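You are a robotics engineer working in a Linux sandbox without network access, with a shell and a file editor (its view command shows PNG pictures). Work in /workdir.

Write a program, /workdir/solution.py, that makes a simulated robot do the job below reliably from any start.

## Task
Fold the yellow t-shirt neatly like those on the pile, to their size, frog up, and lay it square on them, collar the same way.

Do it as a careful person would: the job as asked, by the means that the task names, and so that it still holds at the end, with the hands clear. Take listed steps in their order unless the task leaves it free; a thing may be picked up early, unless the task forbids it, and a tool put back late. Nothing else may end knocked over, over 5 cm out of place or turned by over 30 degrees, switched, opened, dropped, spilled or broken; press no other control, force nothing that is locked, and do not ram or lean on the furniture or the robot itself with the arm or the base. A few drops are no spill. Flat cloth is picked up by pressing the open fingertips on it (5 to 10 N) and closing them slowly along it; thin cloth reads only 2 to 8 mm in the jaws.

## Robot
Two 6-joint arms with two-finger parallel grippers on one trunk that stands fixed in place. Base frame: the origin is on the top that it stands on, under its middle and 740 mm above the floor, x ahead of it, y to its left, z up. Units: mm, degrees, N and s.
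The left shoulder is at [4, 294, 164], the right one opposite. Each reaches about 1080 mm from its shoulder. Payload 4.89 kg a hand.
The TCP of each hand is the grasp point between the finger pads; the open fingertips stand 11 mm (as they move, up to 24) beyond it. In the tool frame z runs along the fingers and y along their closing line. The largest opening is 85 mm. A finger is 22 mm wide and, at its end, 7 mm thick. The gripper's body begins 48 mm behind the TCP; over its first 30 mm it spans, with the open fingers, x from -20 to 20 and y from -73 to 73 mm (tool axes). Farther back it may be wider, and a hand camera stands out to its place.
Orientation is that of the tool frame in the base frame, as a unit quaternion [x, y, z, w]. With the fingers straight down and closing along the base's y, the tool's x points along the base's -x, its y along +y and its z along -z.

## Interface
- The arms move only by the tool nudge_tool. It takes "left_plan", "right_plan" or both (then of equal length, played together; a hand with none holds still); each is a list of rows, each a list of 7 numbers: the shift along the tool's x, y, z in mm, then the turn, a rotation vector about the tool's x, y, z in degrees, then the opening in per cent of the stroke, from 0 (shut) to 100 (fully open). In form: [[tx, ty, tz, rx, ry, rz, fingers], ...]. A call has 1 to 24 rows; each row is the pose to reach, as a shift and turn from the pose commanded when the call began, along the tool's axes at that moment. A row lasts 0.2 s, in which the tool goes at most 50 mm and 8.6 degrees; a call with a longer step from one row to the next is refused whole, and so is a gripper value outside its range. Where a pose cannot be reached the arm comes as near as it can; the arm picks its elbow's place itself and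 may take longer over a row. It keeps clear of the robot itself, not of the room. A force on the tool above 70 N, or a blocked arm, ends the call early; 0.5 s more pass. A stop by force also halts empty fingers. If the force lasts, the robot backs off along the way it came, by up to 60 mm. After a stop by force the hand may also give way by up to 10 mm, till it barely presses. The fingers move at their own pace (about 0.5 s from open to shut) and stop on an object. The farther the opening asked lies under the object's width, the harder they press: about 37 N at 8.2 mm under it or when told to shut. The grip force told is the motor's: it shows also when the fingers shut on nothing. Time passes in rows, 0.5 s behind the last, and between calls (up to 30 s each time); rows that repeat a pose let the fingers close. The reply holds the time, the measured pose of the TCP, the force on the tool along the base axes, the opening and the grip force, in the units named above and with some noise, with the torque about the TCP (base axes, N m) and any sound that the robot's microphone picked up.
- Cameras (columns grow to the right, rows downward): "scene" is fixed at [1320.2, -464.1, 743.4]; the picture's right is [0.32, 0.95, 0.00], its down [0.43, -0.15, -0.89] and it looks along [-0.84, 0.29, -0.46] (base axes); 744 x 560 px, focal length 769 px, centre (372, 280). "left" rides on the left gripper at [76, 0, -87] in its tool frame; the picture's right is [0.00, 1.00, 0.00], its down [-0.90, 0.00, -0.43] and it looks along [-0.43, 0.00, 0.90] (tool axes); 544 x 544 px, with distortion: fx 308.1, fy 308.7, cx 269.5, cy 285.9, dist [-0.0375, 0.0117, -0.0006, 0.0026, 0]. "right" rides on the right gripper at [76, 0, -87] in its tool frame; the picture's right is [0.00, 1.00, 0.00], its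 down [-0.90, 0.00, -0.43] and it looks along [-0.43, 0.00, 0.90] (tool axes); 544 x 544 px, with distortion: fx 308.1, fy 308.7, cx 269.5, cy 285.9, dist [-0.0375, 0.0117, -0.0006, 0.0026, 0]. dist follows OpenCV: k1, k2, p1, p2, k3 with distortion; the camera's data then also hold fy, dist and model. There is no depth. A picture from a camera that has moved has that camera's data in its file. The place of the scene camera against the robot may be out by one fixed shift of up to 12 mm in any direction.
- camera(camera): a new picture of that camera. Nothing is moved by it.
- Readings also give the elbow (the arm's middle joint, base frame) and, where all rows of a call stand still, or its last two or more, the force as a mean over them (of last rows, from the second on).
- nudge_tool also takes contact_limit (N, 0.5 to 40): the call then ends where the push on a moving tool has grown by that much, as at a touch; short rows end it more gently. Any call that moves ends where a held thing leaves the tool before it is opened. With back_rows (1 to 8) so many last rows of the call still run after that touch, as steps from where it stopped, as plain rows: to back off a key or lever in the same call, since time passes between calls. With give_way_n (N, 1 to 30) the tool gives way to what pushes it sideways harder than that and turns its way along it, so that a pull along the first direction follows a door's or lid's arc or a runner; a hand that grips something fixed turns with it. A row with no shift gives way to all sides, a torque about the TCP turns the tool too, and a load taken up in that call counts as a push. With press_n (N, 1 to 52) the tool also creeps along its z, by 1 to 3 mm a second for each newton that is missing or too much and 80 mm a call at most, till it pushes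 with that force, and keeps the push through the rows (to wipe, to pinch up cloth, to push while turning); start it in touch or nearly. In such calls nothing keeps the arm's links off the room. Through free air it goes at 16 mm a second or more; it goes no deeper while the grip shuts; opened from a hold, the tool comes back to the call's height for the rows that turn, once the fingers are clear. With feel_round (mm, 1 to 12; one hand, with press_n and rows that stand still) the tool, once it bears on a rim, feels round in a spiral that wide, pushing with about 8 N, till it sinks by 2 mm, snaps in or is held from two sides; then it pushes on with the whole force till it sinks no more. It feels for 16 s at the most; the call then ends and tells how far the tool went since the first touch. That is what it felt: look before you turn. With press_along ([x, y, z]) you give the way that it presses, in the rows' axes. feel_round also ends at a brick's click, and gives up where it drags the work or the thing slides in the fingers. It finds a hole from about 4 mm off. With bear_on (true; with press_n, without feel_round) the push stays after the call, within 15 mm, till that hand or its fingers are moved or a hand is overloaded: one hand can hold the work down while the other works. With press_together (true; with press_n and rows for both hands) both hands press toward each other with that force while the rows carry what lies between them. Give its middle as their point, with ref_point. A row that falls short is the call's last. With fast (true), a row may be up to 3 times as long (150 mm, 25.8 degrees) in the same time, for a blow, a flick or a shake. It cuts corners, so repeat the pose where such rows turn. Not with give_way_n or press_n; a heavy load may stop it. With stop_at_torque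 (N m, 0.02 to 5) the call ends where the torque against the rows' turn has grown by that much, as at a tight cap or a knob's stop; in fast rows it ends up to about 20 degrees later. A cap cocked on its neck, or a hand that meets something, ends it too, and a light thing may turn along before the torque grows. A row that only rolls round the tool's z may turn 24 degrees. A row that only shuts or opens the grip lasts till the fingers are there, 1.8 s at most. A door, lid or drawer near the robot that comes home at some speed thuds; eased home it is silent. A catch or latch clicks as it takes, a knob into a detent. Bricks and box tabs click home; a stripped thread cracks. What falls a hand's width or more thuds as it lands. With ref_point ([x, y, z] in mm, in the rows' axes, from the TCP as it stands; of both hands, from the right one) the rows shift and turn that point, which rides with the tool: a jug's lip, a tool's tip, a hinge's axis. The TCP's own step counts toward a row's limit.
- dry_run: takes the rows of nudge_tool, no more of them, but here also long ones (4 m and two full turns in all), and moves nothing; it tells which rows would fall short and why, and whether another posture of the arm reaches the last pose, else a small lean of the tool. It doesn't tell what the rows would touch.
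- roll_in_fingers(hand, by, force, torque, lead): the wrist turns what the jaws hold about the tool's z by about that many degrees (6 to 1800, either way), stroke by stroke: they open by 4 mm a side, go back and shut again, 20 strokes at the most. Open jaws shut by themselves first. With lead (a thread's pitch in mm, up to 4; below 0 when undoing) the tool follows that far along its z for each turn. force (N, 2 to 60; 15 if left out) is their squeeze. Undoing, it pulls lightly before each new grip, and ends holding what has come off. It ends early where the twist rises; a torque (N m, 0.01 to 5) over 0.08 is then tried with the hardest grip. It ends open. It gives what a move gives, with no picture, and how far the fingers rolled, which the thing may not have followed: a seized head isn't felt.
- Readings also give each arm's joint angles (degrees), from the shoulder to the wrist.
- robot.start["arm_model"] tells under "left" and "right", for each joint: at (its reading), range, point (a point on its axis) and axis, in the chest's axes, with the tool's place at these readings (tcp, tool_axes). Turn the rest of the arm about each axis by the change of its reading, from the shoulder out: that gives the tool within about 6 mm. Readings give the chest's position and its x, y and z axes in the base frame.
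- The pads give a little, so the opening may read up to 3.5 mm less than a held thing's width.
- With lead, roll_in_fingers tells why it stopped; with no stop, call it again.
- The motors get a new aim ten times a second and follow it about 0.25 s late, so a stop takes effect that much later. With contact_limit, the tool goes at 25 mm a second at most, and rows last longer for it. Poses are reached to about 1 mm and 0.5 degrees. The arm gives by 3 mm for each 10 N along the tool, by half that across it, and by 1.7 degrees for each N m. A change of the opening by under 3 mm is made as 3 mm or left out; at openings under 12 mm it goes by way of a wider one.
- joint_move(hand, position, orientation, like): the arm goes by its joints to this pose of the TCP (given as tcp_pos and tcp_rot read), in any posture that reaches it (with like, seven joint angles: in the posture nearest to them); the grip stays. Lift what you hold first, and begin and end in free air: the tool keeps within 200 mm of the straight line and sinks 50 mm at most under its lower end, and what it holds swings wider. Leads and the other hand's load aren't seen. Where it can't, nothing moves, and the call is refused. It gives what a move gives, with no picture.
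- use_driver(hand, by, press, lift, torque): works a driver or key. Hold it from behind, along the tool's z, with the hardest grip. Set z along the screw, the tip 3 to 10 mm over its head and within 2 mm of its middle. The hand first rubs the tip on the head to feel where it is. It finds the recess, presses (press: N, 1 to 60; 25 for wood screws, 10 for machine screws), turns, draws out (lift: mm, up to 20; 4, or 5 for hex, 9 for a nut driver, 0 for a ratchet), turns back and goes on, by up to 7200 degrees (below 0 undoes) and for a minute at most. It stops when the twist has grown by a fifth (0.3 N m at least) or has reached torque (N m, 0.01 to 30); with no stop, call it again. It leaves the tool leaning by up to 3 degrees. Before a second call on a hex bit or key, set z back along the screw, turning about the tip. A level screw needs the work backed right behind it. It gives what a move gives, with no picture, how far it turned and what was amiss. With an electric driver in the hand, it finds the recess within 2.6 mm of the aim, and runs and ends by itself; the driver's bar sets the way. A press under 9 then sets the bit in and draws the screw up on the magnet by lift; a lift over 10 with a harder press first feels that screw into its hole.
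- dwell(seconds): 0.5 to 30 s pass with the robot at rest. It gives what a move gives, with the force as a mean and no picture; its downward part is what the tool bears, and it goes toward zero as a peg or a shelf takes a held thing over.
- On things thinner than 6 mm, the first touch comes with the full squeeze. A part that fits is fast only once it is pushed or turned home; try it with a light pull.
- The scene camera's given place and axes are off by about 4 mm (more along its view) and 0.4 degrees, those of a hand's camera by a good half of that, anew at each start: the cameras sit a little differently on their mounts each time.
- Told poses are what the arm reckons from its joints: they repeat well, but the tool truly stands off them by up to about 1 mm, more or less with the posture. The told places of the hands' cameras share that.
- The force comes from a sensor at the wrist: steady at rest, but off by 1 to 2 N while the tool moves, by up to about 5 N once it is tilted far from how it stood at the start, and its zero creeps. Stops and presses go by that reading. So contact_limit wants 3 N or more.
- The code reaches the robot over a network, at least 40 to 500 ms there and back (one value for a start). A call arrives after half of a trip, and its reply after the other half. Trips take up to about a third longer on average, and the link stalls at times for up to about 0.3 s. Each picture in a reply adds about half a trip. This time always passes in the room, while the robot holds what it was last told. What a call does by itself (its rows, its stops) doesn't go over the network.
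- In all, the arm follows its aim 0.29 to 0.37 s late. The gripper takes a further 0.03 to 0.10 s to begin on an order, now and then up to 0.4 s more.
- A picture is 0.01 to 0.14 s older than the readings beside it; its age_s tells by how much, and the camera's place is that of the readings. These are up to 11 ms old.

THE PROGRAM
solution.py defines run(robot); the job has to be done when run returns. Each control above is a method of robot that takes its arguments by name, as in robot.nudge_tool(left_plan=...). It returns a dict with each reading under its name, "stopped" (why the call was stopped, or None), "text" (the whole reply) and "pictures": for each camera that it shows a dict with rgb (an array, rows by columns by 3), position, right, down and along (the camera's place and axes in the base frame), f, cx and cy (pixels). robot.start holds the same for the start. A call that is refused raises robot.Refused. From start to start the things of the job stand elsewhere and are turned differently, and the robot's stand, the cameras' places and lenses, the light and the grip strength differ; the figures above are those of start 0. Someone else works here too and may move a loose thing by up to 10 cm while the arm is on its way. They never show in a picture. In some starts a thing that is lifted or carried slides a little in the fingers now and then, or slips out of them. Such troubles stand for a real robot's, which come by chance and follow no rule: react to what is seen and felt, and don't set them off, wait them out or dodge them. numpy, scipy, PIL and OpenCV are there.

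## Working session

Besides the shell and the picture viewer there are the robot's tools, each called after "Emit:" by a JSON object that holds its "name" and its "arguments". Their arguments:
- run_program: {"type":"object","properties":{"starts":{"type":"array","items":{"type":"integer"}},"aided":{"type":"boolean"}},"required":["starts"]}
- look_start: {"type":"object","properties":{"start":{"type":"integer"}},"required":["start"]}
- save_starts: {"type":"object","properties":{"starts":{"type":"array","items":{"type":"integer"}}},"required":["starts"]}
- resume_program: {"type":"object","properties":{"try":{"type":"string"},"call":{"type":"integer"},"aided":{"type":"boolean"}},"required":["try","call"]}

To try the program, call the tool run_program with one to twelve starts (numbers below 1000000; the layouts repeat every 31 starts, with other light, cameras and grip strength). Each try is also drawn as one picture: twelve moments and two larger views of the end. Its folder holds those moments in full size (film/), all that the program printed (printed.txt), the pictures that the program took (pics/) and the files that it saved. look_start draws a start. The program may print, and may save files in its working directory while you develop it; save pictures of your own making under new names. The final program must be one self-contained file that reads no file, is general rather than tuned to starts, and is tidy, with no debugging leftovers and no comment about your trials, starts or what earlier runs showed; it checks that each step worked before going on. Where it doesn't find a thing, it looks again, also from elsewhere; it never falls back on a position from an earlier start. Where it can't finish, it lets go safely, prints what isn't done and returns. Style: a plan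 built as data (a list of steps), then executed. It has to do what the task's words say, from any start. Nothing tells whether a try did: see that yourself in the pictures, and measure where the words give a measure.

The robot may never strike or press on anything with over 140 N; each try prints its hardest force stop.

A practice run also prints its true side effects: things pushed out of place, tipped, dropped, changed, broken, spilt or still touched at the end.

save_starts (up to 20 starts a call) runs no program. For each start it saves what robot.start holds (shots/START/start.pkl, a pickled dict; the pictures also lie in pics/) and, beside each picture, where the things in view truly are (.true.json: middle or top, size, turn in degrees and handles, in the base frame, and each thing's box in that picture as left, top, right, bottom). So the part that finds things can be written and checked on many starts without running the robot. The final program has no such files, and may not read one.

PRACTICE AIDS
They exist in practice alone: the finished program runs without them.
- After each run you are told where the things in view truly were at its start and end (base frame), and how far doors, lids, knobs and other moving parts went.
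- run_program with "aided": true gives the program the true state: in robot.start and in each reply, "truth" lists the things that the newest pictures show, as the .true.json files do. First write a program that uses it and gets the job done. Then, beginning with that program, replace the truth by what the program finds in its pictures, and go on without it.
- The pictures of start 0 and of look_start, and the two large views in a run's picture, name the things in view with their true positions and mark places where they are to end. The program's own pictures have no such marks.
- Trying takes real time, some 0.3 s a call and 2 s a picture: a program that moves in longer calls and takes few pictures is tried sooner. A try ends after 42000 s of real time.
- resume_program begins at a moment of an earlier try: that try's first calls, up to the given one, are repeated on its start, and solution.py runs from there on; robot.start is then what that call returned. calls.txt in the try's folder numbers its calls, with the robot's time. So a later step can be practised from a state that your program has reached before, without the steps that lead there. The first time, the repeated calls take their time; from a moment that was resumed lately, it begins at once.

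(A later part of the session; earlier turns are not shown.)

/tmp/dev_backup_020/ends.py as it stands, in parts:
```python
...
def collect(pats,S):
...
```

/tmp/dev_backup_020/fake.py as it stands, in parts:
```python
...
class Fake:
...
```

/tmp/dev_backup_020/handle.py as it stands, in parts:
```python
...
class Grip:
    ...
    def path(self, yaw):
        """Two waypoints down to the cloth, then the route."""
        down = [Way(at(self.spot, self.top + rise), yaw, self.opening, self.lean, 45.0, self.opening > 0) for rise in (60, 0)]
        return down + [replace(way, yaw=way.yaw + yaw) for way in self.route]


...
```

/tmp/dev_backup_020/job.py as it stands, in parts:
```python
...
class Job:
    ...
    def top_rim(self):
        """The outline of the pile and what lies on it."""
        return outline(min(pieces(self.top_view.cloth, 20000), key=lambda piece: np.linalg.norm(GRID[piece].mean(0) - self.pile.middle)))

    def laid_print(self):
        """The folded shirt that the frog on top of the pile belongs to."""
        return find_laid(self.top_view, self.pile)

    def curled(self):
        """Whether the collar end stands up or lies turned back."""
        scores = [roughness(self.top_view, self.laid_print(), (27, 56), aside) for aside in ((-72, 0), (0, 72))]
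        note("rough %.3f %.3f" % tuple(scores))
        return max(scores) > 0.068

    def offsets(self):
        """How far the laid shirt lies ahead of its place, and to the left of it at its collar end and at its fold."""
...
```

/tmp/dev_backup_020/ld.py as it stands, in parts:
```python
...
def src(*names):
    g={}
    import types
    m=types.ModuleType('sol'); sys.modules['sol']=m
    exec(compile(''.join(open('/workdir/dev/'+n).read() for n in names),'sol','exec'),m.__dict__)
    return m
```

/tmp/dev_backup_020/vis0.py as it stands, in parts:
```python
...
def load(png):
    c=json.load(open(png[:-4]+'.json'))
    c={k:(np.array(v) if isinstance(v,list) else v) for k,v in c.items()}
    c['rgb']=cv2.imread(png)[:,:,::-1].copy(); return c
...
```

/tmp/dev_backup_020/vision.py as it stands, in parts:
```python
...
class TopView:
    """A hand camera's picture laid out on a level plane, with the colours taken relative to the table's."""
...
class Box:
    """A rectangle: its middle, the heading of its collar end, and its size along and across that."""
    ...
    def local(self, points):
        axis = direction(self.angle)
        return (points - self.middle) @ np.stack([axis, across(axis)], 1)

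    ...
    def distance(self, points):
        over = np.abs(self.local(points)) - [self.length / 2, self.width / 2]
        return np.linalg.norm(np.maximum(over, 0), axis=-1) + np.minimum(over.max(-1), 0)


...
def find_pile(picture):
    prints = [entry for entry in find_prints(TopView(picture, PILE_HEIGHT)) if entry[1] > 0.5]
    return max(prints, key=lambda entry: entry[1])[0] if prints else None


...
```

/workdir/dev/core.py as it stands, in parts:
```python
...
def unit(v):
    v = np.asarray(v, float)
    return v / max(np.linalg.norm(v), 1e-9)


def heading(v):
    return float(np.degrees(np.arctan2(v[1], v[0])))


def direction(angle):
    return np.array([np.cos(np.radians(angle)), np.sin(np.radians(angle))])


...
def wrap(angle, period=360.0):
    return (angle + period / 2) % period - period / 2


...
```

```bash
cd /workdir && cat dev/t.py dev/fake.py dev/smoke.py dev/why.py dev/seq.py dev/laid.py dev/packets.py
```

```text
import sys; sys.path.insert(0,'/workdir/dev')
from fake import *
from why import why
np.set_printoptions(precision=0,suppress=True,linewidth=250)
S=src("core.py","vision.py","handle.py","job.py")
out=[]; V_='-v' in sys.argv; args=[a for a in sys.argv[1:] if a.isdigit()]
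S.note=lambda *a: out.append(' '.join(map(str,a)))
def play(self,plan,**o):
    rows,room,c=plan
    if room<0: out.append('ROOM %.0f %s %s'%(room,o,{h:r[-1,:4] for h,r in rows.items()})+(why(S,rows,self.space) if V_ else ''))
    if '-l' in sys.argv: out.append('\n   '+' '.join(f'{h[0]}{r[-1]}' for h,r in rows.items()))
    e=self.send(rows,**o)
    if e: out.append('STOP '+e)
S.Arms.play=play
oa=S.assign
def assign(*a):
    r=oa(*a); out.append('r%.0f'%r[0])
    if r[0]<0 and V_:
        out.append(why(S,S.choose_leans(S.refine(r[2])[0],a[3])[0],a[3]))
    return r
S.assign=assign
class V: pass
for n,(p,sh,edge) in layouts().items():
    if p is None or (args and str(n) not in args): continue
    out.clear(); f=Fake(n); j=S.Job(f); t0=time.time()
    j.arms.move({h:[S.eye_over((400,240*S.SIDE[h]),560)] for h in S.HANDS})
    j.pile=S.Box(np.array(p[:2],float),p[2],214,182); j.side=np.sign(p[1]); j.edge=edge; j.arms.space.side[j.near]+=70
    if j.side<0: j.arms.space.front=788
    def park(name): j.arms.travel({h:[w] for h,w in j.parking().items()}); out.append('| '+name)
    pf=j.place_for; last=[]
    def place(*a):
        r=pf(*a); last[:]=r[0],S.heading(r[1]); return r
    j.place_for=place
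    full=lambda b: S.paint(S.shirt_points(b,np.r_[S.SHIRT,S.SHIRT[::-1]*[1,-1]]))
    def T(f,*a):
        try: f(*a)
        except S.Setback as e: out.append('SETBACK '+str(e))
    park('one'); j.shirt=S.paint(np.array(sh['corners'])[:,:2]); rim=S.outline(j.shirt)
    T(j.lay_by_one,S.Grip(*S.tip_grip(j.shirt,rim[np.linalg.norm(rim-sh['own_corners'][3][:2],axis=1).argmin()])))
    park('ends'); b=S.Box(last[0],last[1],0,0); j.shirt=S.paint(b.point(np.array([-195,-100,215,-100]),np.array([0,80,0,-80])))
    T(j.lay_by_ends,S.farthest_pair(j.shirt))
    def pose():
        a,b=[j.arms.pose[h].tip[:2] for h in S.HANDS]; return (a+b)/2,j.travel
    hem=lambda b:[b.point(-b.length/2,151),b.point(-b.length/2,-151)]
    short=lambda b:S.paint(b.point(np.array([-165,100,135,175,175,135,100,-165]),np.array([151,151,230,230,-230,-230,-151,-151])))
    b=S.Box(last[0],last[1],330,302); up=(n%2==1)!=('-u' in sys.argv); late='-late' in sys.argv
    j.face_up=lambda:up
    if late: j.shirt=short(b)
    else:
        m=1 if '-m' in sys.argv else -1
        j.shirt=S.paint(b.point(np.array([175,175,-40,-45,-160,-150,-70,175]),m*np.array([235,-235,-70,-100,-90,30,150,235])))
        park('sleeves'); T(j.lay_by_sleeves,S.sleeve_tips(j.shirt,j.travel)); m,t=pose(); up=False
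        b=S.Box(m-t*(165+12),S.heading(t),330,302); j.shirt=short(b); out.append('->%.0f'%b.angle)
    for k in range(5):
        park('hem'); T(j.lay_by_hem,hem(b)); m,t=pose(); b=S.Box(m-t*228,S.heading(-t),428,302); j.shirt=full(b); out.append('->%.0f'%b.angle)
        if up:
            park('top'); T(j.lay_by_shoulders,b); m,t=pose(); up=False
            b=S.Box(m-t*(365-214),S.heading(t),428,302); j.shirt=full(b); out.append('->%.0f'%b.angle)
        elif abs(S.wrap(b.angle-j.folding_heading()))<45: break
    park('SIDES %s %.0f'%(b.middle,b.angle))
    j.body=b; j.shirt=full(b); T(j.fold_side,1); park(''); T(j.fold_side,-1); park('half')
    j.shirt=S.paint(S.Box(b.middle,b.angle,420,180).corners()); T(j.fold_half); park('pile')
    j.shirt=S.paint(S.Box(b.point(92.),b.angle,240,180).corners()); j.arms.width=lambda h:6.
    T(j.lay_on_pile); park('uncurl'); j.offsets=lambda:[-5.,0.,0.]; j.curled=lambda:True
    T(j.smooth); j.curled=lambda:False
    for o in ([-20.,0.,0.],[25.,0.,0.],[0.,5.,-20.]): park('drag'); j.offsets=lambda:o; T(j.smooth)
    park('off'); j.shirt=None; j.laid=True; del j.face_up; T(j.spread); park('')
    print(n,np.array(p),edge,'t=%.0f'%(f.o['t']),' '.join(o for o in out if not o.startswith(('span','strip','packet','take','face','place','hem sides','MOVE','lags','stroke'))),flush=True)
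import sys; sys.path.insert(0,'/workdir/dev')
from ld import *
import numpy as np, cv2
from scipy.spatial.transform import Rotation as Rot
class Refused(Exception): pass
class Fake:
    Refused=Refused
    def __init__(s,n):
        s.start=pickle.load(open(f'/workdir/shots/{n}/start.pkl','rb')); s.o=dict(s.start); s.o['t']=0.; s.o['stopped']=None; s.o['text']=''; s.trace=[]
    def nudge_tool(s,**kw):
        o=dict(s.o)
        for h in ('left','right'):
            if h+'_plan' not in kw: continue
            P=np.array(kw[h+'_plan']); assert 1<=len(P)<=24
            Q=np.r_[np.zeros((1,6)),P[:,:6]]
            d=np.linalg.norm(np.diff(Q[:,:3],axis=0),axis=1); R=Rot.from_rotvec(Q[:,3:],degrees=True); a=np.degrees((R[:-1].inv()*R[1:]).magnitude())
            if d.max()>50 or a.max()>8.6: raise Refused(f'step {d.max():.1f} {a.max():.1f}')
            R0=Rot.from_quat(o[h+'_tcp_rot'])
            o[h+'_tcp_pos']=list(np.array(o[h+'_tcp_pos'])+R0.apply(P[-1,:3])); o[h+'_tcp_rot']=list((R0*R[-1]).as_quat())
            o[h+'_gripper_width']=max(3.,P[-1,6]*.85); n=len(P)
        o['t']+=0.2*n+0.7; s.o=o; return o
    def dwell(s,seconds): return s.o
    def camera(s,camera): return {'pictures':{camera:None}}
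def layouts():
    L={}
    known={0:(307,285,214),1:(163,-189,1),21:(286,-324,-31),22:(323,-313,-31),24:(254,-268,8),6:(284,313,202)}
    for n in range(31):
        T=[t for g in glob.glob(f'/workdir/shots/{n}/pics/*.true.json') for t in json.load(open(g))['things']]
        p=[t for t in T if t['name'].startswith('folded')]; sh=[t for t in T if t['name']=='yellow t-shirt']
        p=(*p[0]['centre'][:2],p[0]['yaw']+90) if p else known.get(n)
        B=n in (1,2,12,15,16,17,21,22,24,29,30)
        edge=700 if B or n in(27,28) else 545 if n in(7,20,26) else 600 if n==5 else 643
        L[n]=(p,sh[0] if sh else None,edge)
    return L
if __name__=='__main__':
    for n,(p,s,e) in layouts().items(): print(n,p,s and s['centre'],e)
import sys; sys.path.insert(0,'/workdir/dev')
from fake import *
np.set_printoptions(precision=1,suppress=True,linewidth=250)
os.chdir('/tmp'); 
if os.path.exists('log.txt'): os.remove('log.txt')
run=sys.argv[1]; files=sys.argv[2:] or ["core.py","vision.py","handle.py","job.py","plan.py","devwrap.py","main.py"]
S=src(*files)
seq=[g for g in sorted(glob.glob(f'/workdir/runs/{run}/pics/*.png')) if not os.path.basename(g).startswith('000')]
seq+=seq[-2:]*30
f=Fake(int(run.split('start')[1])%31)
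def camera(camera):
    g=seq.pop(0); print('PIC',camera,g); assert camera in g
    return {'pictures':{camera:load(g)}}
f.camera=camera
S.Arms.width=lambda s,h:max(6.,float(s.reading[h+'_gripper_width']))
t=time.process_time(); S.run(f); print('cpu',time.process_time()-t)
import numpy as np
NAMES='reach span radius roll front wallE wallT table mast self'.split()
def why(S,poses,er):
    B={};txt=[]
    for h,P in poses.items():
        o=[S.arm_balls(h,v[:3],v[3],v[5:],v[4],er) for v in P]
        B[h]=np.concatenate([x[0] for x in o]); R=np.concatenate([x[1] for x in o])
        k,c=np.unravel_index(R.argmin(),R.shape); txt.append(f'{h[0]}:{NAMES[c]} {R.min():.0f} @{k}/{len(P)} {P[k].round()}')
    if len(B)==2:
        d=np.linalg.norm(B['left'][:,:,None]-B['right'][:,None],axis=-1)-S.RADII[:,None]-S.RADII-8
        k,a,b=np.unravel_index(d.argmin(),d.shape); txt.append(f'gap {d.min():.0f} balls {a},{b} @{k} {poses["left"][k].round()} {poses["right"][k].round()}')
    return '\n     '+'\n     '.join(txt)+'\n'
# seq.py cols runs[:from[:to]]... : ortho views of the shirt camera at every look, with the move that followed
import sys,re; sys.path.insert(0,'/workdir/dev')
from ld import *
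import numpy as np, cv2
def looks(d):
    out=[]
    for g in sorted(glob.glob(d+'/pics/*.png')):
        if 'scene' in g or '/000_' in g: continue
        c=json.load(open(g[:-4]+'.json'))
        if c['position'][2]>580: out.append(g)
    return out
def marks(d):
    m={}; n=0
    for l in open(d+'/log.txt'):
        r=re.match(r'#(\d+) pic',l)
        if r: n=int(r[1]); m[n]=dict(t='',g=[])
        elif not n: continue
        elif l.startswith('MOVE'): m[n]['t']+=' '+l[5:].strip()
        elif l.startswith('STEP') and 'spread' not in l: m[n]['t']+=' '+l[5:].strip().replace('fold ','').replace('in the ','')[:14]
        elif l.startswith('face up True'): m[n]['t']+=' FLIP'
        elif l.startswith('setback'): m[n]['t']+=' !'
        elif l.startswith('take'): m[n]['g']+=[(float(a),float(b),float(c)) for a,b,c in re.findall(r'array\(\[ *(-?[\d.]+) *, *(-?[\d.]+) *\]\), (-?\d+)',l)]
    ks=sorted(m); P=allpics(d); out={}
    for i,(k,g) in enumerate(zip(ks,P)): out[g]=m[k]
    L=looks(d); last=None
    for g in P:
        if g in L: last=g
        elif last and g in out: out[last]=dict(t=out[last]['t']+out[g]['t'],g=out[last]['g']+out[g]['g'])
    return out
def allpics(d): return [g for g in sorted(glob.glob(d+'/pics/*.png')) if '/000_' not in g]
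if __name__=='__main__':
    cols=int(sys.argv[1]); ims=[];lab=[]
    for d in sys.argv[2:]:
        d,*r=d.split(':'); L=looks(d); M=marks(d)
        if r: L=L[int(r[0]):int(r[1]) if len(r)>1 else None]
        for g in L:
            c=load(g); y0=-460 if c['position'][1]<0 else -300
            im=ortho(c,x0=70,x1=690,y0=y0,y1=y0+760,s=2)[:,:,::-1].copy(); k=M.get(g,dict(t='',g=[]))
            for x,y,yaw in k['g']:
                h=19.5*np.array([-np.sin(np.radians(yaw)),np.cos(np.radians(yaw))]); P=lambda q:(int((q[1]-y0)/2),int((q[0]-70)/2))
                cv2.line(im,P([x,y]-h),P([x,y]+h),(255,0,0),2)
            ims.append(im); lab.append(d.split('start')[1]+'/'+os.path.basename(g)[:3]+k['t'])
        while len(ims)%cols: ims.append(np.zeros_like(ims[0])); lab.append('')
    montage(ims,'/workdir/view/a.png',cols,min(380,1960//cols),lab)
import sys; sys.path.insert(0,'/workdir/dev')
from ends import *
import onpile
S=src('core.py','vision.py')
ims=[];lab=[]
for d,p,ref,G in collect(sys.argv[2:],S):
    txt=open(d+'/log.txt').read(); hand='left' if p.middle[1]>0 else 'right'
    Z=re.findall(r'pic '+hand+r' ?(.*)',txt[txt.rindex('packet'):]); last=None
    for g,z in zip(G,Z):
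        m=re.search(r'"top_z": ([\d.]+)',z); t=m[1] if m else ''
        c=re.search(r'"corners": (\[\[.*?\]\])',z); size=''
        if c:
            c=np.array(json.loads(c[1]))[:,:2]; size='%.0fx%.0f'%(np.linalg.norm(c[0]-c[1]),np.linalg.norm(c[1]-c[2]))
        if z and z==last: continue
        last=z
        ims.append(onpile.framed(g,*p.middle,p.angle,58.)); lab.append(d.split('start')[1]+'/'+g.split('/')[-1][:3]+' z'+t+' '+size)
montage(ims,'view/a.png',int(sys.argv[1]),min(600,1960//int(sys.argv[1])),lab)
# packets.py cols pats : the strip before the half fold, the packet, and the laid shirt
import sys,re; sys.path.insert(0,'/workdir/dev')
from seq import *
import onpile
def entries(pats):
    for d in sorted(g for p in pats for g in glob.glob(p)):
        if not os.path.exists(d+'/log.txt'): continue
        L=open(d+'/log.txt').read().split('\n'); P=allpics(d); k=-1; body=None; lastlook=None; LK=looks(d)
        for i,l in enumerate(L):
            if re.match(r'#\d+ pic',l):
                k+=1
                if k<len(P) and P[k] in LK: lastlook=P[k]
            m=re.match(r'flat\? Box\(middle=array\(\[(.*?)\]\), angle=(?:np.float64\()?([-\d.]+)',l)
            if m: body=(*[float(x) for x in m[1].split(',')],float(m[2]))
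            if l.startswith('STEP') and body:
                ws=[]
                for j in range(i,len(L)):
                    if re.match(r'#\d+ pic',L[j]): break
                    ws+=[float(x) for x in re.findall(r' w (\S+)',L[j]) if float(x)<8.3 or 'turn the' in l and float(x)<12]
                yield d,l[5:],lastlook,body,ws[-2:]
if __name__=='__main__':
    ims=[];lab=[]; cols=int(sys.argv[1]); w=None
    for d,step,g,b,ws in entries(sys.argv[2:]):
        if step.startswith('fold the hem'): w=ws
        if step.startswith('turn the'):
            a=np.radians(b[2]); ims.append(onpile.framed(g,b[0]+90*np.cos(a),b[1]+90*np.sin(a),b[2],10.)); lab.append(d.split('start')[1]+' %s %s'%(w,ws))
    montage(ims,'/workdir/view/a.png',cols,min(600,1960//cols),lab)
```

```bash
cd /workdir && ls runs | tail -50 | tr '\n' ' '; echo; cat dev/ends.py dev/onpile.py dev/neck2.py dev/ld.py; tail -30 runs/020_start128/log.txt | cut -c1-600; ls runs/020_start128
```

```text
016_start1 016_start2 016_start3 016_start4 016_start5 016_start6 016_start7 017_start0 017_start1 017_start2 018_start62 018_start63 018_start64 018_start65 018_start69 018_start71 018_start75 018_start78 018_start82 018_start84 018_start88 018_start91 019_start100 019_start102 019_start103 019_start109 019_start113 019_start115 019_start93 019_start94 019_start95 019_start96 019_start98 019_start99 020_start124 020_start125 020_start127 020_start128 020_start130 020_start131 020_start133 020_start136 020_start140 020_start145 020_start146 020_start150 021_start124 021_start130 021_start133 021_start140 
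# collects (run, pile box, top pictures after laying)
import sys,re; sys.path.insert(0,'/workdir/dev')
from ld import *
import numpy as np, cv2, seq
def collect(pats,S):
    out=[]
    for d in sorted(sum((glob.glob(p) for p in pats),[])):
        if not os.path.exists(d+'/log.txt'): continue
        P=[g for g in seq.allpics(d) if 'scene' not in g]; low=[g for g in P if 450<json.load(open(g[:-4]+'.json'))['position'][2]<660]
        txt=open(d+'/log.txt').read()
        if 'packet' not in txt: continue
        m=re.search(r'^pile Box\(middle=array\(\[ *(-?[\d.]+) *, *(-?[\d.]+) *\]\), angle=(?:np.float64\()?(-?[\d.]+)',txt,re.M)
        if not m: continue
        pile=S.Box(np.array([float(m[1]),float(m[2])]),float(m[3]),214,182); hand='left' if pile.middle[1]>0 else 'right'
        n=len(re.findall(r'pic '+hand,txt[txt.rindex('packet'):]))
        G=[g for g in P if hand in g]
        if n: out.append((d,pile,G[-n-1],G[-n:]))
    return out
if __name__=='__main__':
    S=src('core.py','vision.py')
    for d,p,ref,G in collect(['runs/01*'],S): print(d,p.middle,round(p.angle),ref[-14:],[g[-14:] for g in G])
# onpile.py cols pic:x:y:angle:z ... : ortho in the pile's true frame with its nominal box
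import sys; sys.path.insert(0,'/workdir/dev')
from ld import *
from vis0 import project
import numpy as np, cv2
S=src('core.py','vision.py')
def framed(g,x,y,ang,z,h=150,s=.5):
    c=load(g); b=S.Box(np.array([x,y]),ang,229,189)
    A,B=np.meshgrid(np.arange(h,-h,-s),np.arange(h,-h,-s),indexing='ij')
    uv=project(c,np.dstack([b.point(A,B),np.full_like(A,z)])).astype('f')
    im=cv2.remap(c['rgb'],uv[...,0],uv[...,1],cv2.INTER_CUBIC)[:,:,::-1].copy()
    for m,col in ((0,(255,0,0)),(25,(0,0,255)),(-25,(0,0,255))):
        cv2.rectangle(im,(int((h-94.5-m)/s),int((h-114.5-m)/s)),(int((h+94.5+m)/s),int((h+114.5+m)/s)),col,1)
    return im
if __name__=='__main__':
    ims=[];lab=[]
    for a in sys.argv[2:]:
        g,*r=a.split(':'); ims.append(framed(g,*map(float,r))); lab.append(g[5:].replace('pics/',''))
    montage(ims,'view/a.png',int(sys.argv[1]),min(600,1950//int(sys.argv[1])),lab)
import sys,re; sys.path.insert(0,'/workdir/dev')
from ld import *
import numpy as np, cv2, seq, onpile
from vis0 import project
S=onpile.S
ims=[];lab=[]
for d in sorted(sum((glob.glob(p) for p in sys.argv[1:]),[])):
    if not os.path.exists(d+'/log.txt'): continue
    L=seq.looks(d); M=seq.marks(d)
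    txt=open(d+'/log.txt').read(); T=[json.loads(x) if x.strip() else None for x in re.findall(r'#\d+ pic \w+(.*)',txt)]; T=dict(zip(seq.allpics(d),T))
    b=None
    for key in ('first side','turn the'):
        G=[g for g in L if key in M.get(g,dict(t=''))['t']]
        if not G: continue
        g=G[0]; c=load(g); v=S.TopView(c,4.); m=S.pieces(v.cloth,4000)
        tr=T.get(g)
        if not tr: continue
        m=min(m,key=lambda p:np.linalg.norm(S.GRID[p].mean(0)-tr['centre'][:2]))
        if b is None: b,off=S.find_body(m)
        if b is None: break
        A,B=np.meshgrid(np.arange(240,100,-.5),np.arange(200,-200,-.5),indexing='ij')
        uv=project(c,np.dstack([b.point(A,B),np.full_like(A,4.)])).astype('f'); im=cv2.remap(c['rgb'],uv[...,0],uv[...,1],cv2.INTER_CUBIC)[:,:,::-1].copy()
        n=b.local(np.array(tr['neck'][:2])); cv2.circle(im,(int(2*(200-n[1])),int(2*(240-n[0]))),4,(0,0,255),-1); cv2.line(im,(400,0),(400,280),(255,0,0),1)
        ims.append(im); lab.append(d[5:])
montage(ims,'view/a.png',4,490,lab)
import sys,glob,json,pickle,os,time; sys.path[:0]=['/workdir','/workdir/dev']
from vis0 import load, ortho
from montage import montage
def src(*names):
    g={}
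    import types
    m=types.ModuleType('sol'); sys.modules['sol']=m
    exec(compile(''.join(open('/workdir/dev/'+n).read() for n in names),'sol','exec'),m.__dict__)
    return m
      right tip [ 491.1 -150.6  543. ] yaw 0 lean [12.1  0.1] F [1.3, 0.4, 0.2] w 85.1 gf 0.1
#83 pic left {"centre": [316.0, 295.0, 56.0], "corners": [[206.0, 229.0, 49.0], [381.0, 187.0, 54.0], [424.0, 346.0, 52.0], [248.0, 406.0, 53.0]], "top_z": 80.0, "own_corners": [[217.0, 304.0, 51.0], [238.0, 337.0, 58.0], [328.0, 269.0, 61.0], [304.0, 348.0, 51.0]], "lies_open": 0.24, "neck": [223.0, 336.0, 57.0], "pile": [[309.0, 293.0, 72.0], [314.0, 299.0, 69.0]]}
slid -2
#84 pic right {"centre": [316.0, 295.0, 56.0], "corners": [[206.0, 229.0, 49.0], [381.0, 187.0, 54.0], [424.0, 346.0, 52.0], [248.0, 406.0, 53.0]], "top_z": 80.0, "own_corners": [[217.0, 304.0, 51.0], [238.0, 337.0, 58.0], [328.0, 269.0, 61.0], [304.0, 348.0, 51.0]], "lies_open": 0.24, "neck": [223.0, 336.0, 57.0], "pile": [[309.0, 293.0, 72.0], [314.0, 299.0, 69.0]]}
on pile [ 3. -9.] -3.001644952178566 3.3632318299218724
on pile [ 3. -9.] -3.001644952178566 3.3632318299218724
rough 0.024 0.031
offsets [1. 0. 0.]
RESULT True
PERTURB (0, 0) (0, 28) 16
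stroke [[[0.0, 55.0], [0.0, 83.0]], [[0.0, -55.0], [0.0, -27.0]]] 16
take 1 room 13 {'right': (array([293.9, 241.8]), 71), 'left': (array([329., 346.]), -109)}
#85 t=260.7 (+7.0) real=38 rows=17  
      left tip [328.5 346.1  58.9] yaw -109 lean [-0.   0.3] F [0.2, 0.3, 0.0] w 0.0 gf 29.5
      right tip [293.9 242.   62.2] yaw 71 lean [ -0.1 -17.8] F [0.3, -0.2, -0.2] w 0.0 gf 32.9
#86 t=263.1 (+2.4) real=115 rows=6  
      left tip [320.1 319.7 127.5] yaw -109 lean [-0.1  0.2] F [0.5, 0.3, -0.5] w 0.0 gf 29.5
      right tip [285.3 214.9 131.6] yaw 71 lean [ -0.2 -18. ] F [0.6, -0.6, -0.9] w 0.0 gf 33.2
#87 t=267.3 (+4.2) real=15 rows=15  
      left tip [382.7 293.9 398.3] yaw 0 lean [12.  -0.1] F [0.5, 0.2, -0.4] w 85.1 gf 0.0
      right tip [ 490.8 -149.3  543.1] yaw 0 lean [11.9 -0.2] F [0.8, 0.1, 0.7] w 85.1 gf 0.0
#88 pic left {"centre": [315.0, 292.0, 55.0], "corners": [[206.0, 228.0, 47.0], [382.0, 186.0, 51.0], [424.0, 346.0, 55.0], [245.0, 402.0, 59.0]], "top_z": 79.0, "own_corners": [[216.0, 304.0, 51.0], [235.0, 332.0, 57.0], [328.0, 269.0, 62.0], [303.0, 348.0, 51.0]], "lies_open": 0.24, "neck": [220.0, 329.0, 58.0], "pile": [[309.0, 293.0, 72.0], [314.0, 299.0, 69.0]]}
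slid -2
#89 pic right {"centre": [315.0, 292.0, 55.0], "corners": [[206.0, 228.0, 47.0], [382.0, 186.0, 51.0], [424.0, 346.0, 55.0], [245.0, 402.0, 59.0]], "top_z": 79.0, "own_corners": [[216.0, 304.0, 51.0], [235.0, 332.0, 57.0], [328.0, 269.0, 62.0], [303.0, 348.0, 51.0]], "lies_open": 0.24, "neck": [220.0, 329.0, 58.0], "pile": [[309.0, 293.0, 72.0], [314.0, 299.0, 69.0]]}
on pile [4.2 0.1] 2.122896800000717 4.600326231863832
on pile [4.2 0.1] 2.122896800000717 4.600326231863832
rough 0.025 0.033
offsets [2. 0. 0.]
RESULT True
wall 1798493674.6671326
calls.txt
film
film.png
log.txt
pics
printed.txt
solution.py
```

```bash
cd /workdir && cat > dev/gate.py <<'EOF'
import sys; sys.path.insert(0,'/workdir/dev')
from ends import *
from fake import Fake
np.set_printoptions(precision=0,suppress=True,linewidth=250)
S=src('core.py','vision.py','handle.py','job.py')
R=[]
for d,p,ref,G in collect(sys.argv[1:],S):
    txt=open(d+'/log.txt').read(); hand='left' if p.middle[1]>0 else 'right'
    tail=txt[txt.rindex('packet'):]; mid=float(tail.split()[3])
    Z=re.findall(r'pic '+hand+r' ?(.*)',tail); last=None
    p=S.find_pile(load(ref)) or p
    for g,z in zip(G,Z):
        if not z or z==last: continue
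        last=z; T=json.loads(z)
        if 'corners' not in T: continue
        j=S.Job(Fake(0)); j.pile=p; j.laid=True; j.top_view=S.TopView(load(g),58.)
        laid=j.laid_print()
        if not laid: print(d,g[-14:],'no print'); continue
        c=np.array(T['corners'])[:,:2]
        if T.get('pile'):
            q=min(T['pile'],key=lambda q:abs(S.wrap(q[2]+90-p.angle,180)))
            q=T['pile'][-1]; tp=S.Box(np.array(q[:2]),p.angle+S.wrap(q[2]+90-p.angle,180),229,189)
        else: tp=S.replace(p,length=229,width=189)
        L=tp.local(c); e=[c[1]-c[0],c[2]-c[1]]; k=np.argmax([abs(S.unit(x)@S.direction(tp.angle)) for x in e])
        tturn=S.wrap(S.heading(e[k])-tp.angle,180); size=np.array([np.linalg.norm(e[k]),np.linalg.norm(e[1-k])])
        shift=p.local(laid.middle); turn=S.wrap(laid.angle-p.angle)
        along,aside=p.local(j.top_rim()).T
        sil=[]
        for st in (60,-60):
            near=aside[np.abs(along-st)<20]; sil+= [near.max()-91,-near.min()-91]
        ends=along[np.abs(aside)<70]
        print(d[5:].ljust(13),g.split('/')[-1][:3],'TRUE mid',L.mean(0),'turn %3.0f'%tturn,'size',size,'z',T.get('top_z'),'neck',tp.local(np.array(T['neck'][:2])),'| frog',shift,'turn %3.0f'%turn,'mid %3.0f'%mid,'| off',np.array(j.offsets()),'sil',np.array(sil),np.array([ends.max()-107,-ends.min()-107]),'beyond %.0f'%p.distance(j.top_rim()).max(),'curl',j.curled())
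        R.append([*L.mean(0),tturn,*shift,turn,mid,*j.offsets()])
np.save('/tmp/gate.npy',R)
EOF
python3 dev/gate.py 'runs/018*' 'runs/019*' 'runs/020*' 2>&1 | cut -c1-230
```

```text
018_start62   084 TRUE mid [-17.   6.] turn   2 size [169. 159.] z 105.0 neck [26. 11.] | frog [-25.  -4.] turn   0 mid   2 | off [-27.   0.  -3.] sil [ 0. -6. -2.  3.] [-2.  2.] beyond 3 curl True
018_start65   089 TRUE mid [22.  5.] turn  -4 size [183. 170.] z 90.0 neck [116. -10.] | frog [22.  2.] turn  -1 mid  -2 | off [20.  0.  0.] sil [ -0.  -6.   2. -10.] [ 29. -31.] beyond 29 curl False
018_start69   134 TRUE mid [24. -5.] turn   7 size [173. 201.] z 91.0 neck [44.  7.] | frog [39.  5.] turn   2 mid   5 | off [ 37. -20. -11.] sil [ 5. 19. -6. 16.] [ 24. -15.] beyond 28 curl True
018_start75   078 TRUE mid [-12.   7.] turn  -3 size [173. 165.] z 102.0 neck [ 39. -16.] | frog [-2.  3.] turn  -5 mid  -0 | off [-4.  2.  3.] sil [ 2. -2.  8. -7.] [-2.  0.] beyond 9 curl True
018_start75   083 TRUE mid [-7.  7.] turn  -5 size [178. 154.] z 94.0 neck [ 61. -26.] | frog [-2. -1.] turn  -8 mid  -0 | off [-4.  1.  3.] sil [ 2. -3.  9. -8.] [-2.  0.] beyond 9 curl True
018_start75   089 TRUE mid [-3.  9.] turn  -6 size [167. 160.] z 93.0 neck [ 79. -23.] | frog [ 4. -6.] turn  -9 mid  -0 | off [2. 1. 4.] sil [ 2. -2.  9. -7.] [-2.  0.] beyond 9 curl True
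018_start75   095 TRUE mid [5. 8.] turn  -7 size [187. 151.] z 78.0 neck [ 97. -17.] | frog [10. -8.] turn -10 mid  -0 | off [8. 1. 4.] sil [ 2. -2.  9. -7.] [5. 0.] beyond 9 curl False
018_start82   096 TRUE mid [-8.  9.] turn  -9 size [173. 164.] z 97.0 neck [ 27. -14.] | frog [-14.  15.] turn   0 mid  -6 | off [-16.   0.   8.] sil [  5.  -7.  16. -11.] [-0.  5.] beyond 16 curl True
019_start109  091 TRUE mid [-2. -0.] turn  11 size [197. 175.] z 94.0 neck [81. 26.] | frog [-21.  -3.] turn  14 mid  -1 | off [-23.   0. -14.] sil [ 5. -8. -5. 17.] [12. 10.] beyond 17 curl False
019_start109  097 TRUE mid [15.  4.] turn   7 size [193. 174.] z 81.0 neck [104.  23.] | frog [2. 0.] turn   7 mid  -1 | off [  0.   0. -10.] sil [ 3. -8.  1.  8.] [ 26. -11.] beyond 26 curl False
019_start109  102 TRUE mid [19. -4.] turn   3 size [203. 173.] z 84.0 neck [113.  17.] | frog [16. -2.] turn   4 mid  -1 | off [ 14.   0. -10.] sil [ 3. -6.  1.  8.] [ 26. -19.] beyond 26 curl False
019_start115  108 TRUE mid [6. 8.] turn  -1 size [188. 196.] z 87.0 neck [81. 31.] | frog [-21.   2.] turn   0 mid  -5 | off [-23.   9.  -6.] sil [12. -5.  6. 11.] [7. 6.] beyond 12 curl False
019_start115  116 TRUE mid [6. 6.] turn   7 size [171. 197.] z 86.0 neck [92. 37.] | frog [-3. 14.] turn  16 mid  -5 | off [ -5.  14. -11.] sil [17. -5.  5. 13.] [11.  1.] beyond 17 curl False
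019_start115  122 TRUE mid [7. 6.] turn   6 size [175. 198.] z 84.0 neck [94. 36.] | frog [-1. 14.] turn  16 mid  -5 | off [-3. 13. -9.] sil [15. -5.  6. 12.] [11. -1.] beyond 15 curl False
019_start115  127 TRUE mid [12.  5.] turn   3 size [185. 200.] z 83.0 neck [102.  34.] | frog [ 6. 13.] turn  12 mid  -5 | off [ 4. 11. -8.] sil [14. -5.  7. 12.] [14. -5.] beyond 14 curl False
019_start115  133 TRUE mid [10.  6.] turn   4 size [179. 200.] z 83.0 neck [104.  32.] | frog [ 6. 13.] turn  12 mid  -5 | off [ 4. 10. -8.] sil [13. -5.  7. 12.] [14. -4.] beyond 14 curl False
019_start115  138 TRUE mid [11.  6.] turn   4 size [179. 200.] z 83.0 neck [106.  31.] | frog [ 7. 11.] turn  11 mid  -5 | off [ 5. 10. -8.] sil [13. -5.  7. 12.] [15. -5.] beyond 15 curl False
019_start93   089 TRUE mid [-1.  3.] turn  -3 size [188. 161.] z 89.0 neck [ 99. -11.] | frog [-2. -5.] turn  -2 mid  -3 | off [-4.  0.  0.] sil [-1. -5. -1. -4.] [-0. -2.] beyond -0 curl False
019_start96   076 TRUE mid [-1.  8.] turn  -4 size [186. 180.] z 102.0 neck [68.  5.] | frog [ 1. 14.] turn  -0 mid  -0 | off [-1.  5.  0.] sil [  7.  -4.   8. -10.] [ 1. -2.] beyond 8 curl True
019_start96   082 TRUE mid [31. 12.] turn  -8 size [182. 184.] z 94.0 neck [109.   7.] | frog [67. 18.] turn  -3 mid  -0 | off [65.  8. 13.] sil [ 10.  -4.  21. -10.] [29. -2.] beyond 29 curl False
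019_start98   088 TRUE mid [-7.  1.] turn   4 size [179. 162.] z 109.0 neck [ 45. -22.] | frog [  3. -18.] turn  -1 mid  -4 | off [1. 0. 0.] sil [ -3.  -3. -10.  -6.] [-2. -3.] beyond -2 curl True
019_start98   094 TRUE mid [44.  2.] turn  -8 size [184. 171.] z 83.0 neck [135. -21.] | frog [ 66. -17.] turn  -3 mid  -4 | off [64.  0.  0.] sil [-3. -5. -4. -7.] [37. -3.] beyond 37 curl False
019_start99   120 TRUE mid [3. 6.] turn  -1 size [188. 157.] z 96.0 neck [ 46. -18.] | frog [-11. -16.] turn  -9 mid  -4 | off [-13.   0.   0.] sil [-2. -3. -2. -2.] [-1. -4.] beyond -1 curl True
019_start99   126 TRUE mid [6. 8.] turn  -2 size [180. 163.] z 85.0 neck [ 91. -24.] | frog [  7. -15.] turn  -9 mid  -4 | off [ 5. -2.  4.] sil [-1.  2.  4. -2.] [11. -2.] beyond 11 curl False
020_start124  133 TRUE mid [-6. 10.] turn  -6 size [187. 162.] z 80.0 neck [95. -5.] | frog [ -6. -16.] turn  -9 mid -12 | off [-8.  0. 11.] sil [-2. -1. 11. -3.] [ 0. 12.] beyond 12 curl False
020_start124  138 TRUE mid [-2.  8.] turn  -7 size [192. 162.] z 80.0 neck [98. -3.] | frog [ -2. -16.] turn  -9 mid -12 | off [-4. -2. 10.] sil [-2.  2. 11. -3.] [ 4. 11.] beyond 11 curl False
020_start127  105 TRUE mid [-3. 17.] turn  -5 size [233. 209.] z 89.0 neck [97. 11.] | frog [6. 5.] turn   1 mid   1 | off [ 4.  4. 23.] sil [ 3. -1. 25. -4.] [-1. 13.] beyond 28 curl False
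020_start127  111 TRUE mid [-3. 19.] turn  -4 size [227. 221.] z 87.0 neck [93. 20.] | frog [ 4. -5.] turn  11 mid   1 | off [  2.   5. -13.] sil [ 3. -0.  2. 11.] [ 4. 27.] beyond 29 curl False
020_start127  117 TRUE mid [-7. 20.] turn  -4 size [230. 210.] z 84.0 neck [92. 19.] | frog [ 2. -3.] turn   4 mid   1 | off [ 0.  4. -6.] sil [ 3. -1.  2.  6.] [ 3. 27.] beyond 29 curl False
020_start127  122 TRUE mid [-11.  22.] turn  -5 size [232. 195.] z 84.0 neck [92. 17.] | frog [ 2. -4.] turn  -3 mid   1 | off [-0.  4. -8.] sil [ 2. -0. -0.  6.] [ 2. 27.] beyond 29 curl False
020_start127  128 TRUE mid [-10.  20.] turn  -4 size [230. 192.] z 83.0 neck [92. 15.] | frog [ 2. -0.] turn  -6 mid   1 | off [-0.  2.  3.] sil [ 1. -1.  3.  1.] [-0. 23.] beyond 25 curl False
020_start127  134 TRUE mid [-10.  20.] turn  -4 size [230. 193.] z 82.0 neck [92. 15.] | frog [ 2. -0.] turn  -4 mid   1 | off [0. 3. 3.] sil [ 1. -0.  3.  2.] [-0. 23.] beyond 25 curl False
020_start127  140 TRUE mid [-10.  20.] turn  -4 size [230. 193.] z 82.0 neck [92. 15.] | frog [ 2. -0.] turn  -4 mid   1 | off [0. 3. 4.] sil [ 1. -0.  3.  1.] [-0. 23.] beyond 25 curl False
020_start127  145 TRUE mid [-10.  20.] turn  -4 size [230. 193.] z 82.0 neck [92. 15.] | frog [2. 0.] turn  -3 mid   1 | off [-0.  3.  3.] sil [ 1. -0.  3.  1.] [-0. 23.] beyond 25 curl False
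020_start127  151 TRUE mid [-10.  20.] turn  -5 size [230. 193.] z 83.0 neck [92. 15.] | frog [2. 1.] turn  -1 mid   1 | off [-0.  3.  3.] sil [ 1. -0.  3.  1.] [-0. 23.] beyond 25 curl False
020_start128  103 TRUE mid [-3. 10.] turn   8 size [180. 165.] z 86.0 neck [96.  9.] | frog [ 1. -2.] turn   1 mid  -3 | off [-1.  0.  0.] sil [ 1. -4. -8.  1.] [ 3. -3.] beyond 3 curl False
020_start128  109 TRUE mid [-3.  6.] turn   8 size [180. 165.] z 80.0 neck [98. -2.] | frog [ 3. -9.] turn  -3 mid  -3 | off [1. 0. 0.] sil [ 1. -2. -8.  2.] [ 3. -2.] beyond 3 curl False
020_start128  115 TRUE mid [-3.  8.] turn   8 size [181. 165.] z 79.0 neck [99.  6.] | frog [4. 0.] turn   2 mid  -3 | off [2. 0. 0.] sil [ 1. -4. -8.  1.] [ 5. -2.] beyond 5 curl False
020_start130  092 TRUE mid [-2.  1.] turn   5 size [187. 162.] z 90.0 neck [98. -4.] | frog [  8. -13.] turn   1 mid  -3 | off [6. 0. 0.] sil [-2. -4. -9.  3.] [15.  1.] beyond 15 curl False
020_start130  098 TRUE mid [-4.  2.] turn   4 size [193. 163.] z 83.0 neck [97. -0.] | frog [  5. -10.] turn  -5 mid  -3 | off [3. 0. 0.] sil [-2. -5. -9. -5.] [11.  3.] beyond 11 curl False
020_start130  104 TRUE mid [-4. -1.] turn   6 size [192. 166.] z 85.0 neck [97.  1.] | frog [  2. -24.] turn   1 mid  -3 | off [0. 0. 0.] sil [ -6.   2. -17.  13.] [11.  5.] beyond 13 curl False
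020_start130  110 TRUE mid [-4. -1.] turn   6 size [192. 166.] z 84.0 neck [97.  1.] | frog [  2. -23.] turn   2 mid  -3 | off [0. 0. 0.] sil [ -6.   2. -17.  13.] [11.  5.] beyond 13 curl False
020_start136  118 TRUE mid [-11.  10.] turn   5 size [184. 164.] z 92.0 neck [93. 19.] | frog [0. 5.] turn  -0 mid   8 | off [-2.  4. -7.] sil [ 3. -1. -0.  5.] [0. 5.] beyond 8 curl False
020_start136  124 TRUE mid [-10.   8.] turn   4 size [187. 161.] z 92.0 neck [91. 17.] | frog [-0.  3.] turn  -1 mid   8 | off [-2.  0. -7.] sil [-1. -1. -0.  5.] [1. 5.] beyond 10 curl False
020_start136  130 TRUE mid [-10.  14.] turn   6 size [187. 161.] z 92.0 neck [90. 26.] | frog [ 1. 15.] turn   3 mid   8 | off [-1.  8.  1.] sil [ 7. -1.  4.  3.] [0. 6.] beyond 7 curl False
020_start140  133 TRUE mid [-9. 16.] turn   4 size [206. 178.] z 85.0 neck [91. 22.] | frog [-11.   5.] turn  -2 mid   5 | off [-13.  12.   6.] sil [ 9.  0.  7. -3.] [ 2. 11.] beyond 12 curl False
020_start140  139 TRUE mid [-6. 15.] turn   4 size [209. 178.] z 79.0 neck [94. 19.] | frog [ 3. -1.] turn  -6 mid   5 | off [  1. -12.   5.] sil [ 0.  9.  5. -2.] [14.  0.] beyond 14 curl False
020_start140  144 TRUE mid [-9. 15.] turn   6 size [208. 179.] z 79.0 neck [94. 27.] | frog [5. 5.] turn  -1 mid   5 | off [3. 5. 6.] sil [ 9.  6.  6. -2.] [14. -3.] beyond 14 curl False
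020_start146  109 TRUE mid [17. 12.] turn  10 size [160. 174.] z 97.0 neck [ 54. -25.] | frog [  9. -16.] turn -13 mid  -4 | off [7. 8. 0.] sil [ 9.  4. -5. -4.] [ 7. -4.] beyond 11 curl True
020_start146  117 TRUE mid [27.  9.] turn  -1 size [181. 180.] z 97.0 neck [ 74. -25.] | frog [ 15. -13.] turn -15 mid  -4 | off [13. -3.  1.] sil [ 5.  7.  6. -7.] [27. -4.] beyond 27 curl False
020_start146  123 TRUE mid [22.  6.] turn  -1 size [184. 182.] z 96.0 neck [ 64. -29.] | frog [  5. -18.] turn -18 mid  -4 | off [  3. -11.   6.] sil [ 5. 13.  6. -2.] [28. -4.] beyond 28 curl True
020_start146  131 TRUE mid [26.  4.] turn  -4 size [195. 182.] z 79.0 neck [110. -19.] | frog [  8. -16.] turn -16 mid  -4 | off [  6. -14.   4.] sil [ 5. 14.  6. -4.] [31. -4.] beyond 31 curl False
020_start146  141 TRUE mid [24.  4.] turn  -3 size [200. 180.] z 80.0 neck [108. -18.] | frog [  5. -18.] turn -16 mid  -4 | off [  3. -12.   6.] sil [ 6. 14.  4. -0.] [33. -4.] beyond 33 curl False
020_start146  149 TRUE mid [23.  5.] turn   0 size [200. 176.] z 82.0 neck [108. -15.] | frog [  6. -13.] turn -10 mid  -4 | off [ 4. 20.  1.] sil [17.  1.  3. -4.] [18. -2.] beyond 21 curl False
020_start146  156 TRUE mid [23.  5.] turn  -0 size [193. 181.] z 81.0 neck [107. -24.] | frog [  1. -25.] turn -18 mid  -4 | off [ -1. -25.  -3.] sil [ 5. 21.  2.  4.] [23.  2.] beyond 23 curl False
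020_start146  164 TRUE mid [24.  7.] turn   1 size [198. 178.] z 82.0 neck [112.  -8.] | frog [  7. -10.] turn  -8 mid  -4 | off [ 5. 21.  2.] sil [23. -3.  4. -4.] [9. 0.] beyond 24 curl False
020_start146  172 TRUE mid [23.  7.] turn   0 size [193. 181.] z 80.0 neck [111. -14.] | frog [  0. -23.] turn -18 mid  -4 | off [ -2. -16.  -0.] sil [ 8. 19.  3.  3.] [19.  5.] beyond 19 curl False
```

```bash
cd /workdir && cat > /tmp/q.py <<'EOF'
import re,json,sys,glob,numpy as np
for d in ['runs/020_start128','runs/020_start136','runs/020_start140','runs/020_start130']:
    last=None; print(d)
    L=open(d+'/log.txt').read().split('\n'); on=False
    for l in L:
        if l.startswith('flat?'): on=True; print('   ',l[:200])
        if on and l.startswith(('STEP','profile','halved','packet')): print('   ',l[:200])
        m=re.match(r'#\d+ pic \w+ (\{.*)',l)
        if m and m[1]!=last:
            last=m[1]; T=json.loads(m[1]); c=np.array(T['corners'])[:,:2]
            if on or True: s='size %.0f x %.0f open %.2f z %s'%(np.linalg.norm(c[0]-c[1]),np.linalg.norm(c[1]-c[2]),T['lies_open'],T['top_z'])
            print(s)
        if l.startswith('LEFT'): break
EOF
python3 /tmp/q.py | head -120; cat shots/0/pics/000_scene.true.json | head -c 2500
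```

```text
runs/020_start128
size 163 x 124 open 0.24 z 73.0
size 163 x 124 open 0.24 z 73.0
size 323 x 278 open 0.43 z 63.0
size 393 x 301 open 0.56 z 33.0
size 307 x 311 open 0.71 z 31.0
size 307 x 378 open 0.91 z 35.0
    flat? Box(middle=array([418.4,   2.4]), angle=np.float64(0.09653970377598471), length=np.float64(438.4733722227479), width=np.float64(314.65135560646786)) off 3.9 sleeves -207.37318146878297 198.57789
    STEP fold in the first side
size 242 x 378 open 0.70 z 34.0
    profile 1 [-5. -5. -4. -4. -2. -2. -0.  1.  1.  3.  3.  2.  2. -0.  2.  1.  1.  1.  1.  1.]
    STEP fold in the second side
size 154 x 419 open 0.48 z 37.0
    profile -1 [-3. -3. -6. -6. -4. -4. -1.  1.  1.  1. -0. -0.  0.  0. -2. -1. -1. -1. -1. -1.]
    STEP fold the hem up to the shoulders
size 165 x 212 open 0.26 z 48.0
    halved -27.821682034613232 205.01570616600767 [-5. -6. -8. -8. -8. -8. -7. -7. -7. -7. -0. -0. -0.  0. -2. -1. -1. -3. -3. -4.]
    STEP turn the shirt over onto the pile
    packet -27.821682034613232 205.01570616600767 -3.0341427535379353 155.33738820062098 56.0
size 180 x 165 open 0.24 z 86.0
runs/020_start136
size 164 x 124 open 0.24 z 73.0
size 164 x 124 open 0.24 z 73.0
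size 337 x 24 open 0.41 z 69.0
size 260 x 301 open 0.72 z 44.0
size 371 x 302 open 0.89 z 30.0
size 336 x 351 open 0.73 z 31.0
size 345 x 452 open 0.93 z 23.0
    flat? Box(middle=array([384.2, 116.1]), angle=np.float64(169.2709387488664), length=np.float64(434.8245231822694), width=np.float64(310.1220126385528)) off 6.1 sleeves -241.70416472272018 207.99706708
    STEP fold in the first side
size 345 x 337 open 0.76 z 36.0
    profile 1 [18. 17. 18. 18. 17. 15. 15. 15. 12.  8.  4.  4.  4.  3.  2.  0. -1. -2. -3. -4.]
    STEP fold in the second side
size 416 x 168 open 0.54 z 36.0
    profile -1 [-4. -3. -2. -1.  1.  1.  2.  2.  1.  1.  1.  0. -0. -0. -0.  0.  0.  0.  0.  0.]
    STEP fold the hem up to the shoulders
size 211 x 168 open 0.30 z 52.0
    halved -32.395770516835206 208.3506913938126 [13. 16. 17. 18. 19. 19. 19. 16. -5. -7.  2.  1.  0. -0.  0.  1.  1.  1.  1.  2.]
    STEP turn the shirt over onto the pile
    packet -32.395770516835206 208.3506913938126 8.408749200374956 160.24516143137816 60.66840063902623
size 164 x 184 open 0.25 z 92.0
runs/020_start140
size 212 x 163 open 0.24 z 73.0
size 212 x 163 open 0.24 z 73.0
size 156 x 266 open 0.38 z 69.0
size 317 x 286 open 0.64 z 32.0
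size 318 x 296 open 0.72 z 30.0
size 354 x 304 open 0.90 z 31.0
size 309 x 366 open 0.76 z 33.0
size 301 x 362 open 0.89 z 31.0
    flat? Box(middle=array([431.2,  40. ]), angle=np.float64(-176.2247288042786), length=np.float64(432.1756513669453), width=np.float64(310.6330263130885)) off 3.6 sleeves -208.8673217486765 187.35591398
    STEP fold in the first side
size 234 x 364 open 0.72 z 44.0
    profile 1 [ 2.  3.  6.  7.  9. 10. 11. 11. 11. 11. 11. 11. 10. 10.  9.  9.  9.  9.  6.  4.]
    STEP fold in the second side
size 161 x 414 open 0.51 z 46.0
    profile -1 [-10.  -8.  -7.  -6.  -5.  -5.  -5.  -5.  -6.  -6.  -6.  -6.  -6.  -5.  -5.  -4.  -3.  -1.  -1.  -2.]
    STEP fold the hem up to the shoulders
size 174 x 215 open 0.28 z 50.0
    halved -29.765797736071296 206.51296438231833 [ 9.  7.  6.  6.  5.  4.  5.  5.  4.  3. -9. -8. -7. -7. -6. -4. -3. -2. -3. -3.]
    STEP turn the shirt over onto the pile
    packet -29.765797736071296 206.51296438231833 5.065106817587399 160.77876211838964 56.0
size 206 x 178 open 0.26 z 85.0
    STEP smooth and square it on the pile
size 209 x 178 open 0.26 z 79.0
    STEP smooth and square it on the pile
size 208 x 179 open 0.26 z 79.0
runs/020_start130
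size 211 x 163 open 0.24 z 73.0
size 211 x 163 open 0.24 z 73.0
size 37 x 370 open 0.39 z 43.0
size 302 x 274 open 0.65 z 35.0
size 389 x 306 open 0.90 z 32.0
    flat? Box(middle=array([414.,  -4.]), angle=np.float64(-2.0250154317321516), length=np.float64(432.81542458814266), width=np.float64(315.77876717191157)) off 4.2 sleeves -189.00817915210322 209.998107
    STEP fold in the first side
size 387 x 202 open 0.69 z 31.0
    profile 1 [-4. -3.  0.  1.  2.  3.  3.  2.  3.  2.  3.  3.  3.  3.  2.  3.  4.  4.  3.  3.]
    STEP fold in the second side
size 417 x 164 open 0.50 z 44.0
    profile -1 [-5. -5. -2. -2. -1. -2. -1. -1. -2. -2. -2. -1. -2. -1.  0.  1.  2.  4.  7.  6.]
    STEP fold the hem up to the shoulders
size 218 x 174 open 0.28 z 49.0
    halved -29.037560505325875 210.54490906166822 [-6. -8. -8. -7. -6. -5. -4. -3. -3. -4.  0. -0. -1. -0.  0.  2.  3.  2.  5.  5.]
    STEP turn the shirt over onto the pile
    packet -29.037560505325875 210.54490906166822 -2.98634188701552 156.32033365760992 60.34951454584552
size 162 x 187 open 0.24 z 90.0
{"time_s": 0.0, "things": [{"name": "yellow t-shirt", "centre": [414.0, -74.0, 26.0], "corners": [[291.0, -18.0, 8.0], [416.0, -189.0, 8.0], [531.0, -73.0, 5.0], [450.0, 20.0, 31.0]], "top_z": 73.0, "own_corners": [[395.0, -73.0, 1.0], [445.0, -117.0, 1.0], [477.0, -145.0, 5.0], [329.0, -24.0, 1.0]], "lies_open": 0.24, "neck": [450.0, -183.0, 1.0], "box": [357, 357, 493, 463]}, {"name": "empty portion cup", "centre": [534.0, -584.0, 15.0], "size": [42.0, 41.0, 30.0], "yaw": 90.0, "tilt": 0, "foot_top_z": [0.0, 30.0], "box": [64, 521, 102, 560]}, {"name": "empty portion cup", "centre": [590.0, -610.0, 15.0], "size": [42.0, 41.0, 30.0], "yaw": 90.0, "tilt": 0, "foot_top_z": [0.0, 30.0]}, {"name": "empty portion cup", "centre":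 [450.0, -616.0, 15.0], "size": [42.0, 41.0, 30.0], "yaw": 90.0, "tilt": 0, "foot_top_z": [0.0, 30.0], "box": [40, 483, 76, 519]}, {"name": "empty baking case", "centre": [580.0, -720.0, 15.0], "size": [77.0, 75.0, 29.0], "yaw": 90.0, "tilt": 0, "foot_top_z": [0.0, 29.0]}, {"name": "empty baking case", "centre": [488.0, -706.0, 15.0], "size": [77.0, 75.0, 29.0], "yaw": 90.0, "tilt": 0, "foot_top_z": [0.0, 29.0], "box": [0, 511, 14, 555]}, {"name": "sprinkle dish", "centre": [320.0, -620.0, 23.0], "size": [90.0, 88.0, 46.0], "yaw": 90.0, "tilt": 0, "foot_top_z": [0.0, 46.0], "box": [22, 409, 91, 471]}]}
```

```bash
cd /workdir && ls runs/020_start128/film; cat dev/crop.py; python3 dev/laid.py 5 'runs/020_start128' 'runs/020_start136' 'runs/020_start140' 'runs/020_start130' 'runs/020_start124'
```

```text
00_0s.png
01_20s.png
02_40s.png
03_62s.png
04_79s.png
05_98s.png
06_115s.png
07_143s.png
08_163s.png
09_198s.png
10_232s.png
11_269s.png
import sys; sys.path.insert(0,'/workdir/dev')
from ld import *
import cv2, numpy as np
ims=[];lab=[]
for g in sys.argv[2:]:
    im=cv2.imread(g)
    if 'scene' in g:
        hsv=cv2.cvtColor(im,cv2.COLOR_BGR2HSV); m=(hsv[...,0]>18)&(hsv[...,0]<35)&(hsv[...,1]>130); m[:120]=0
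        r,c=np.nonzero(m); r,c=int(np.clip(np.median(r),130,430)),int(np.clip(np.median(c),130,614))
        im=cv2.resize(im[r-130:r+130,c-130:c+130],(520,520),interpolation=cv2.INTER_CUBIC)
    ims.append(im); lab.append(g[5:].replace('pics/',''))
montage(ims,'/workdir/view/a.png',int(sys.argv[1]),min(520,1950//int(sys.argv[1])),lab)
```

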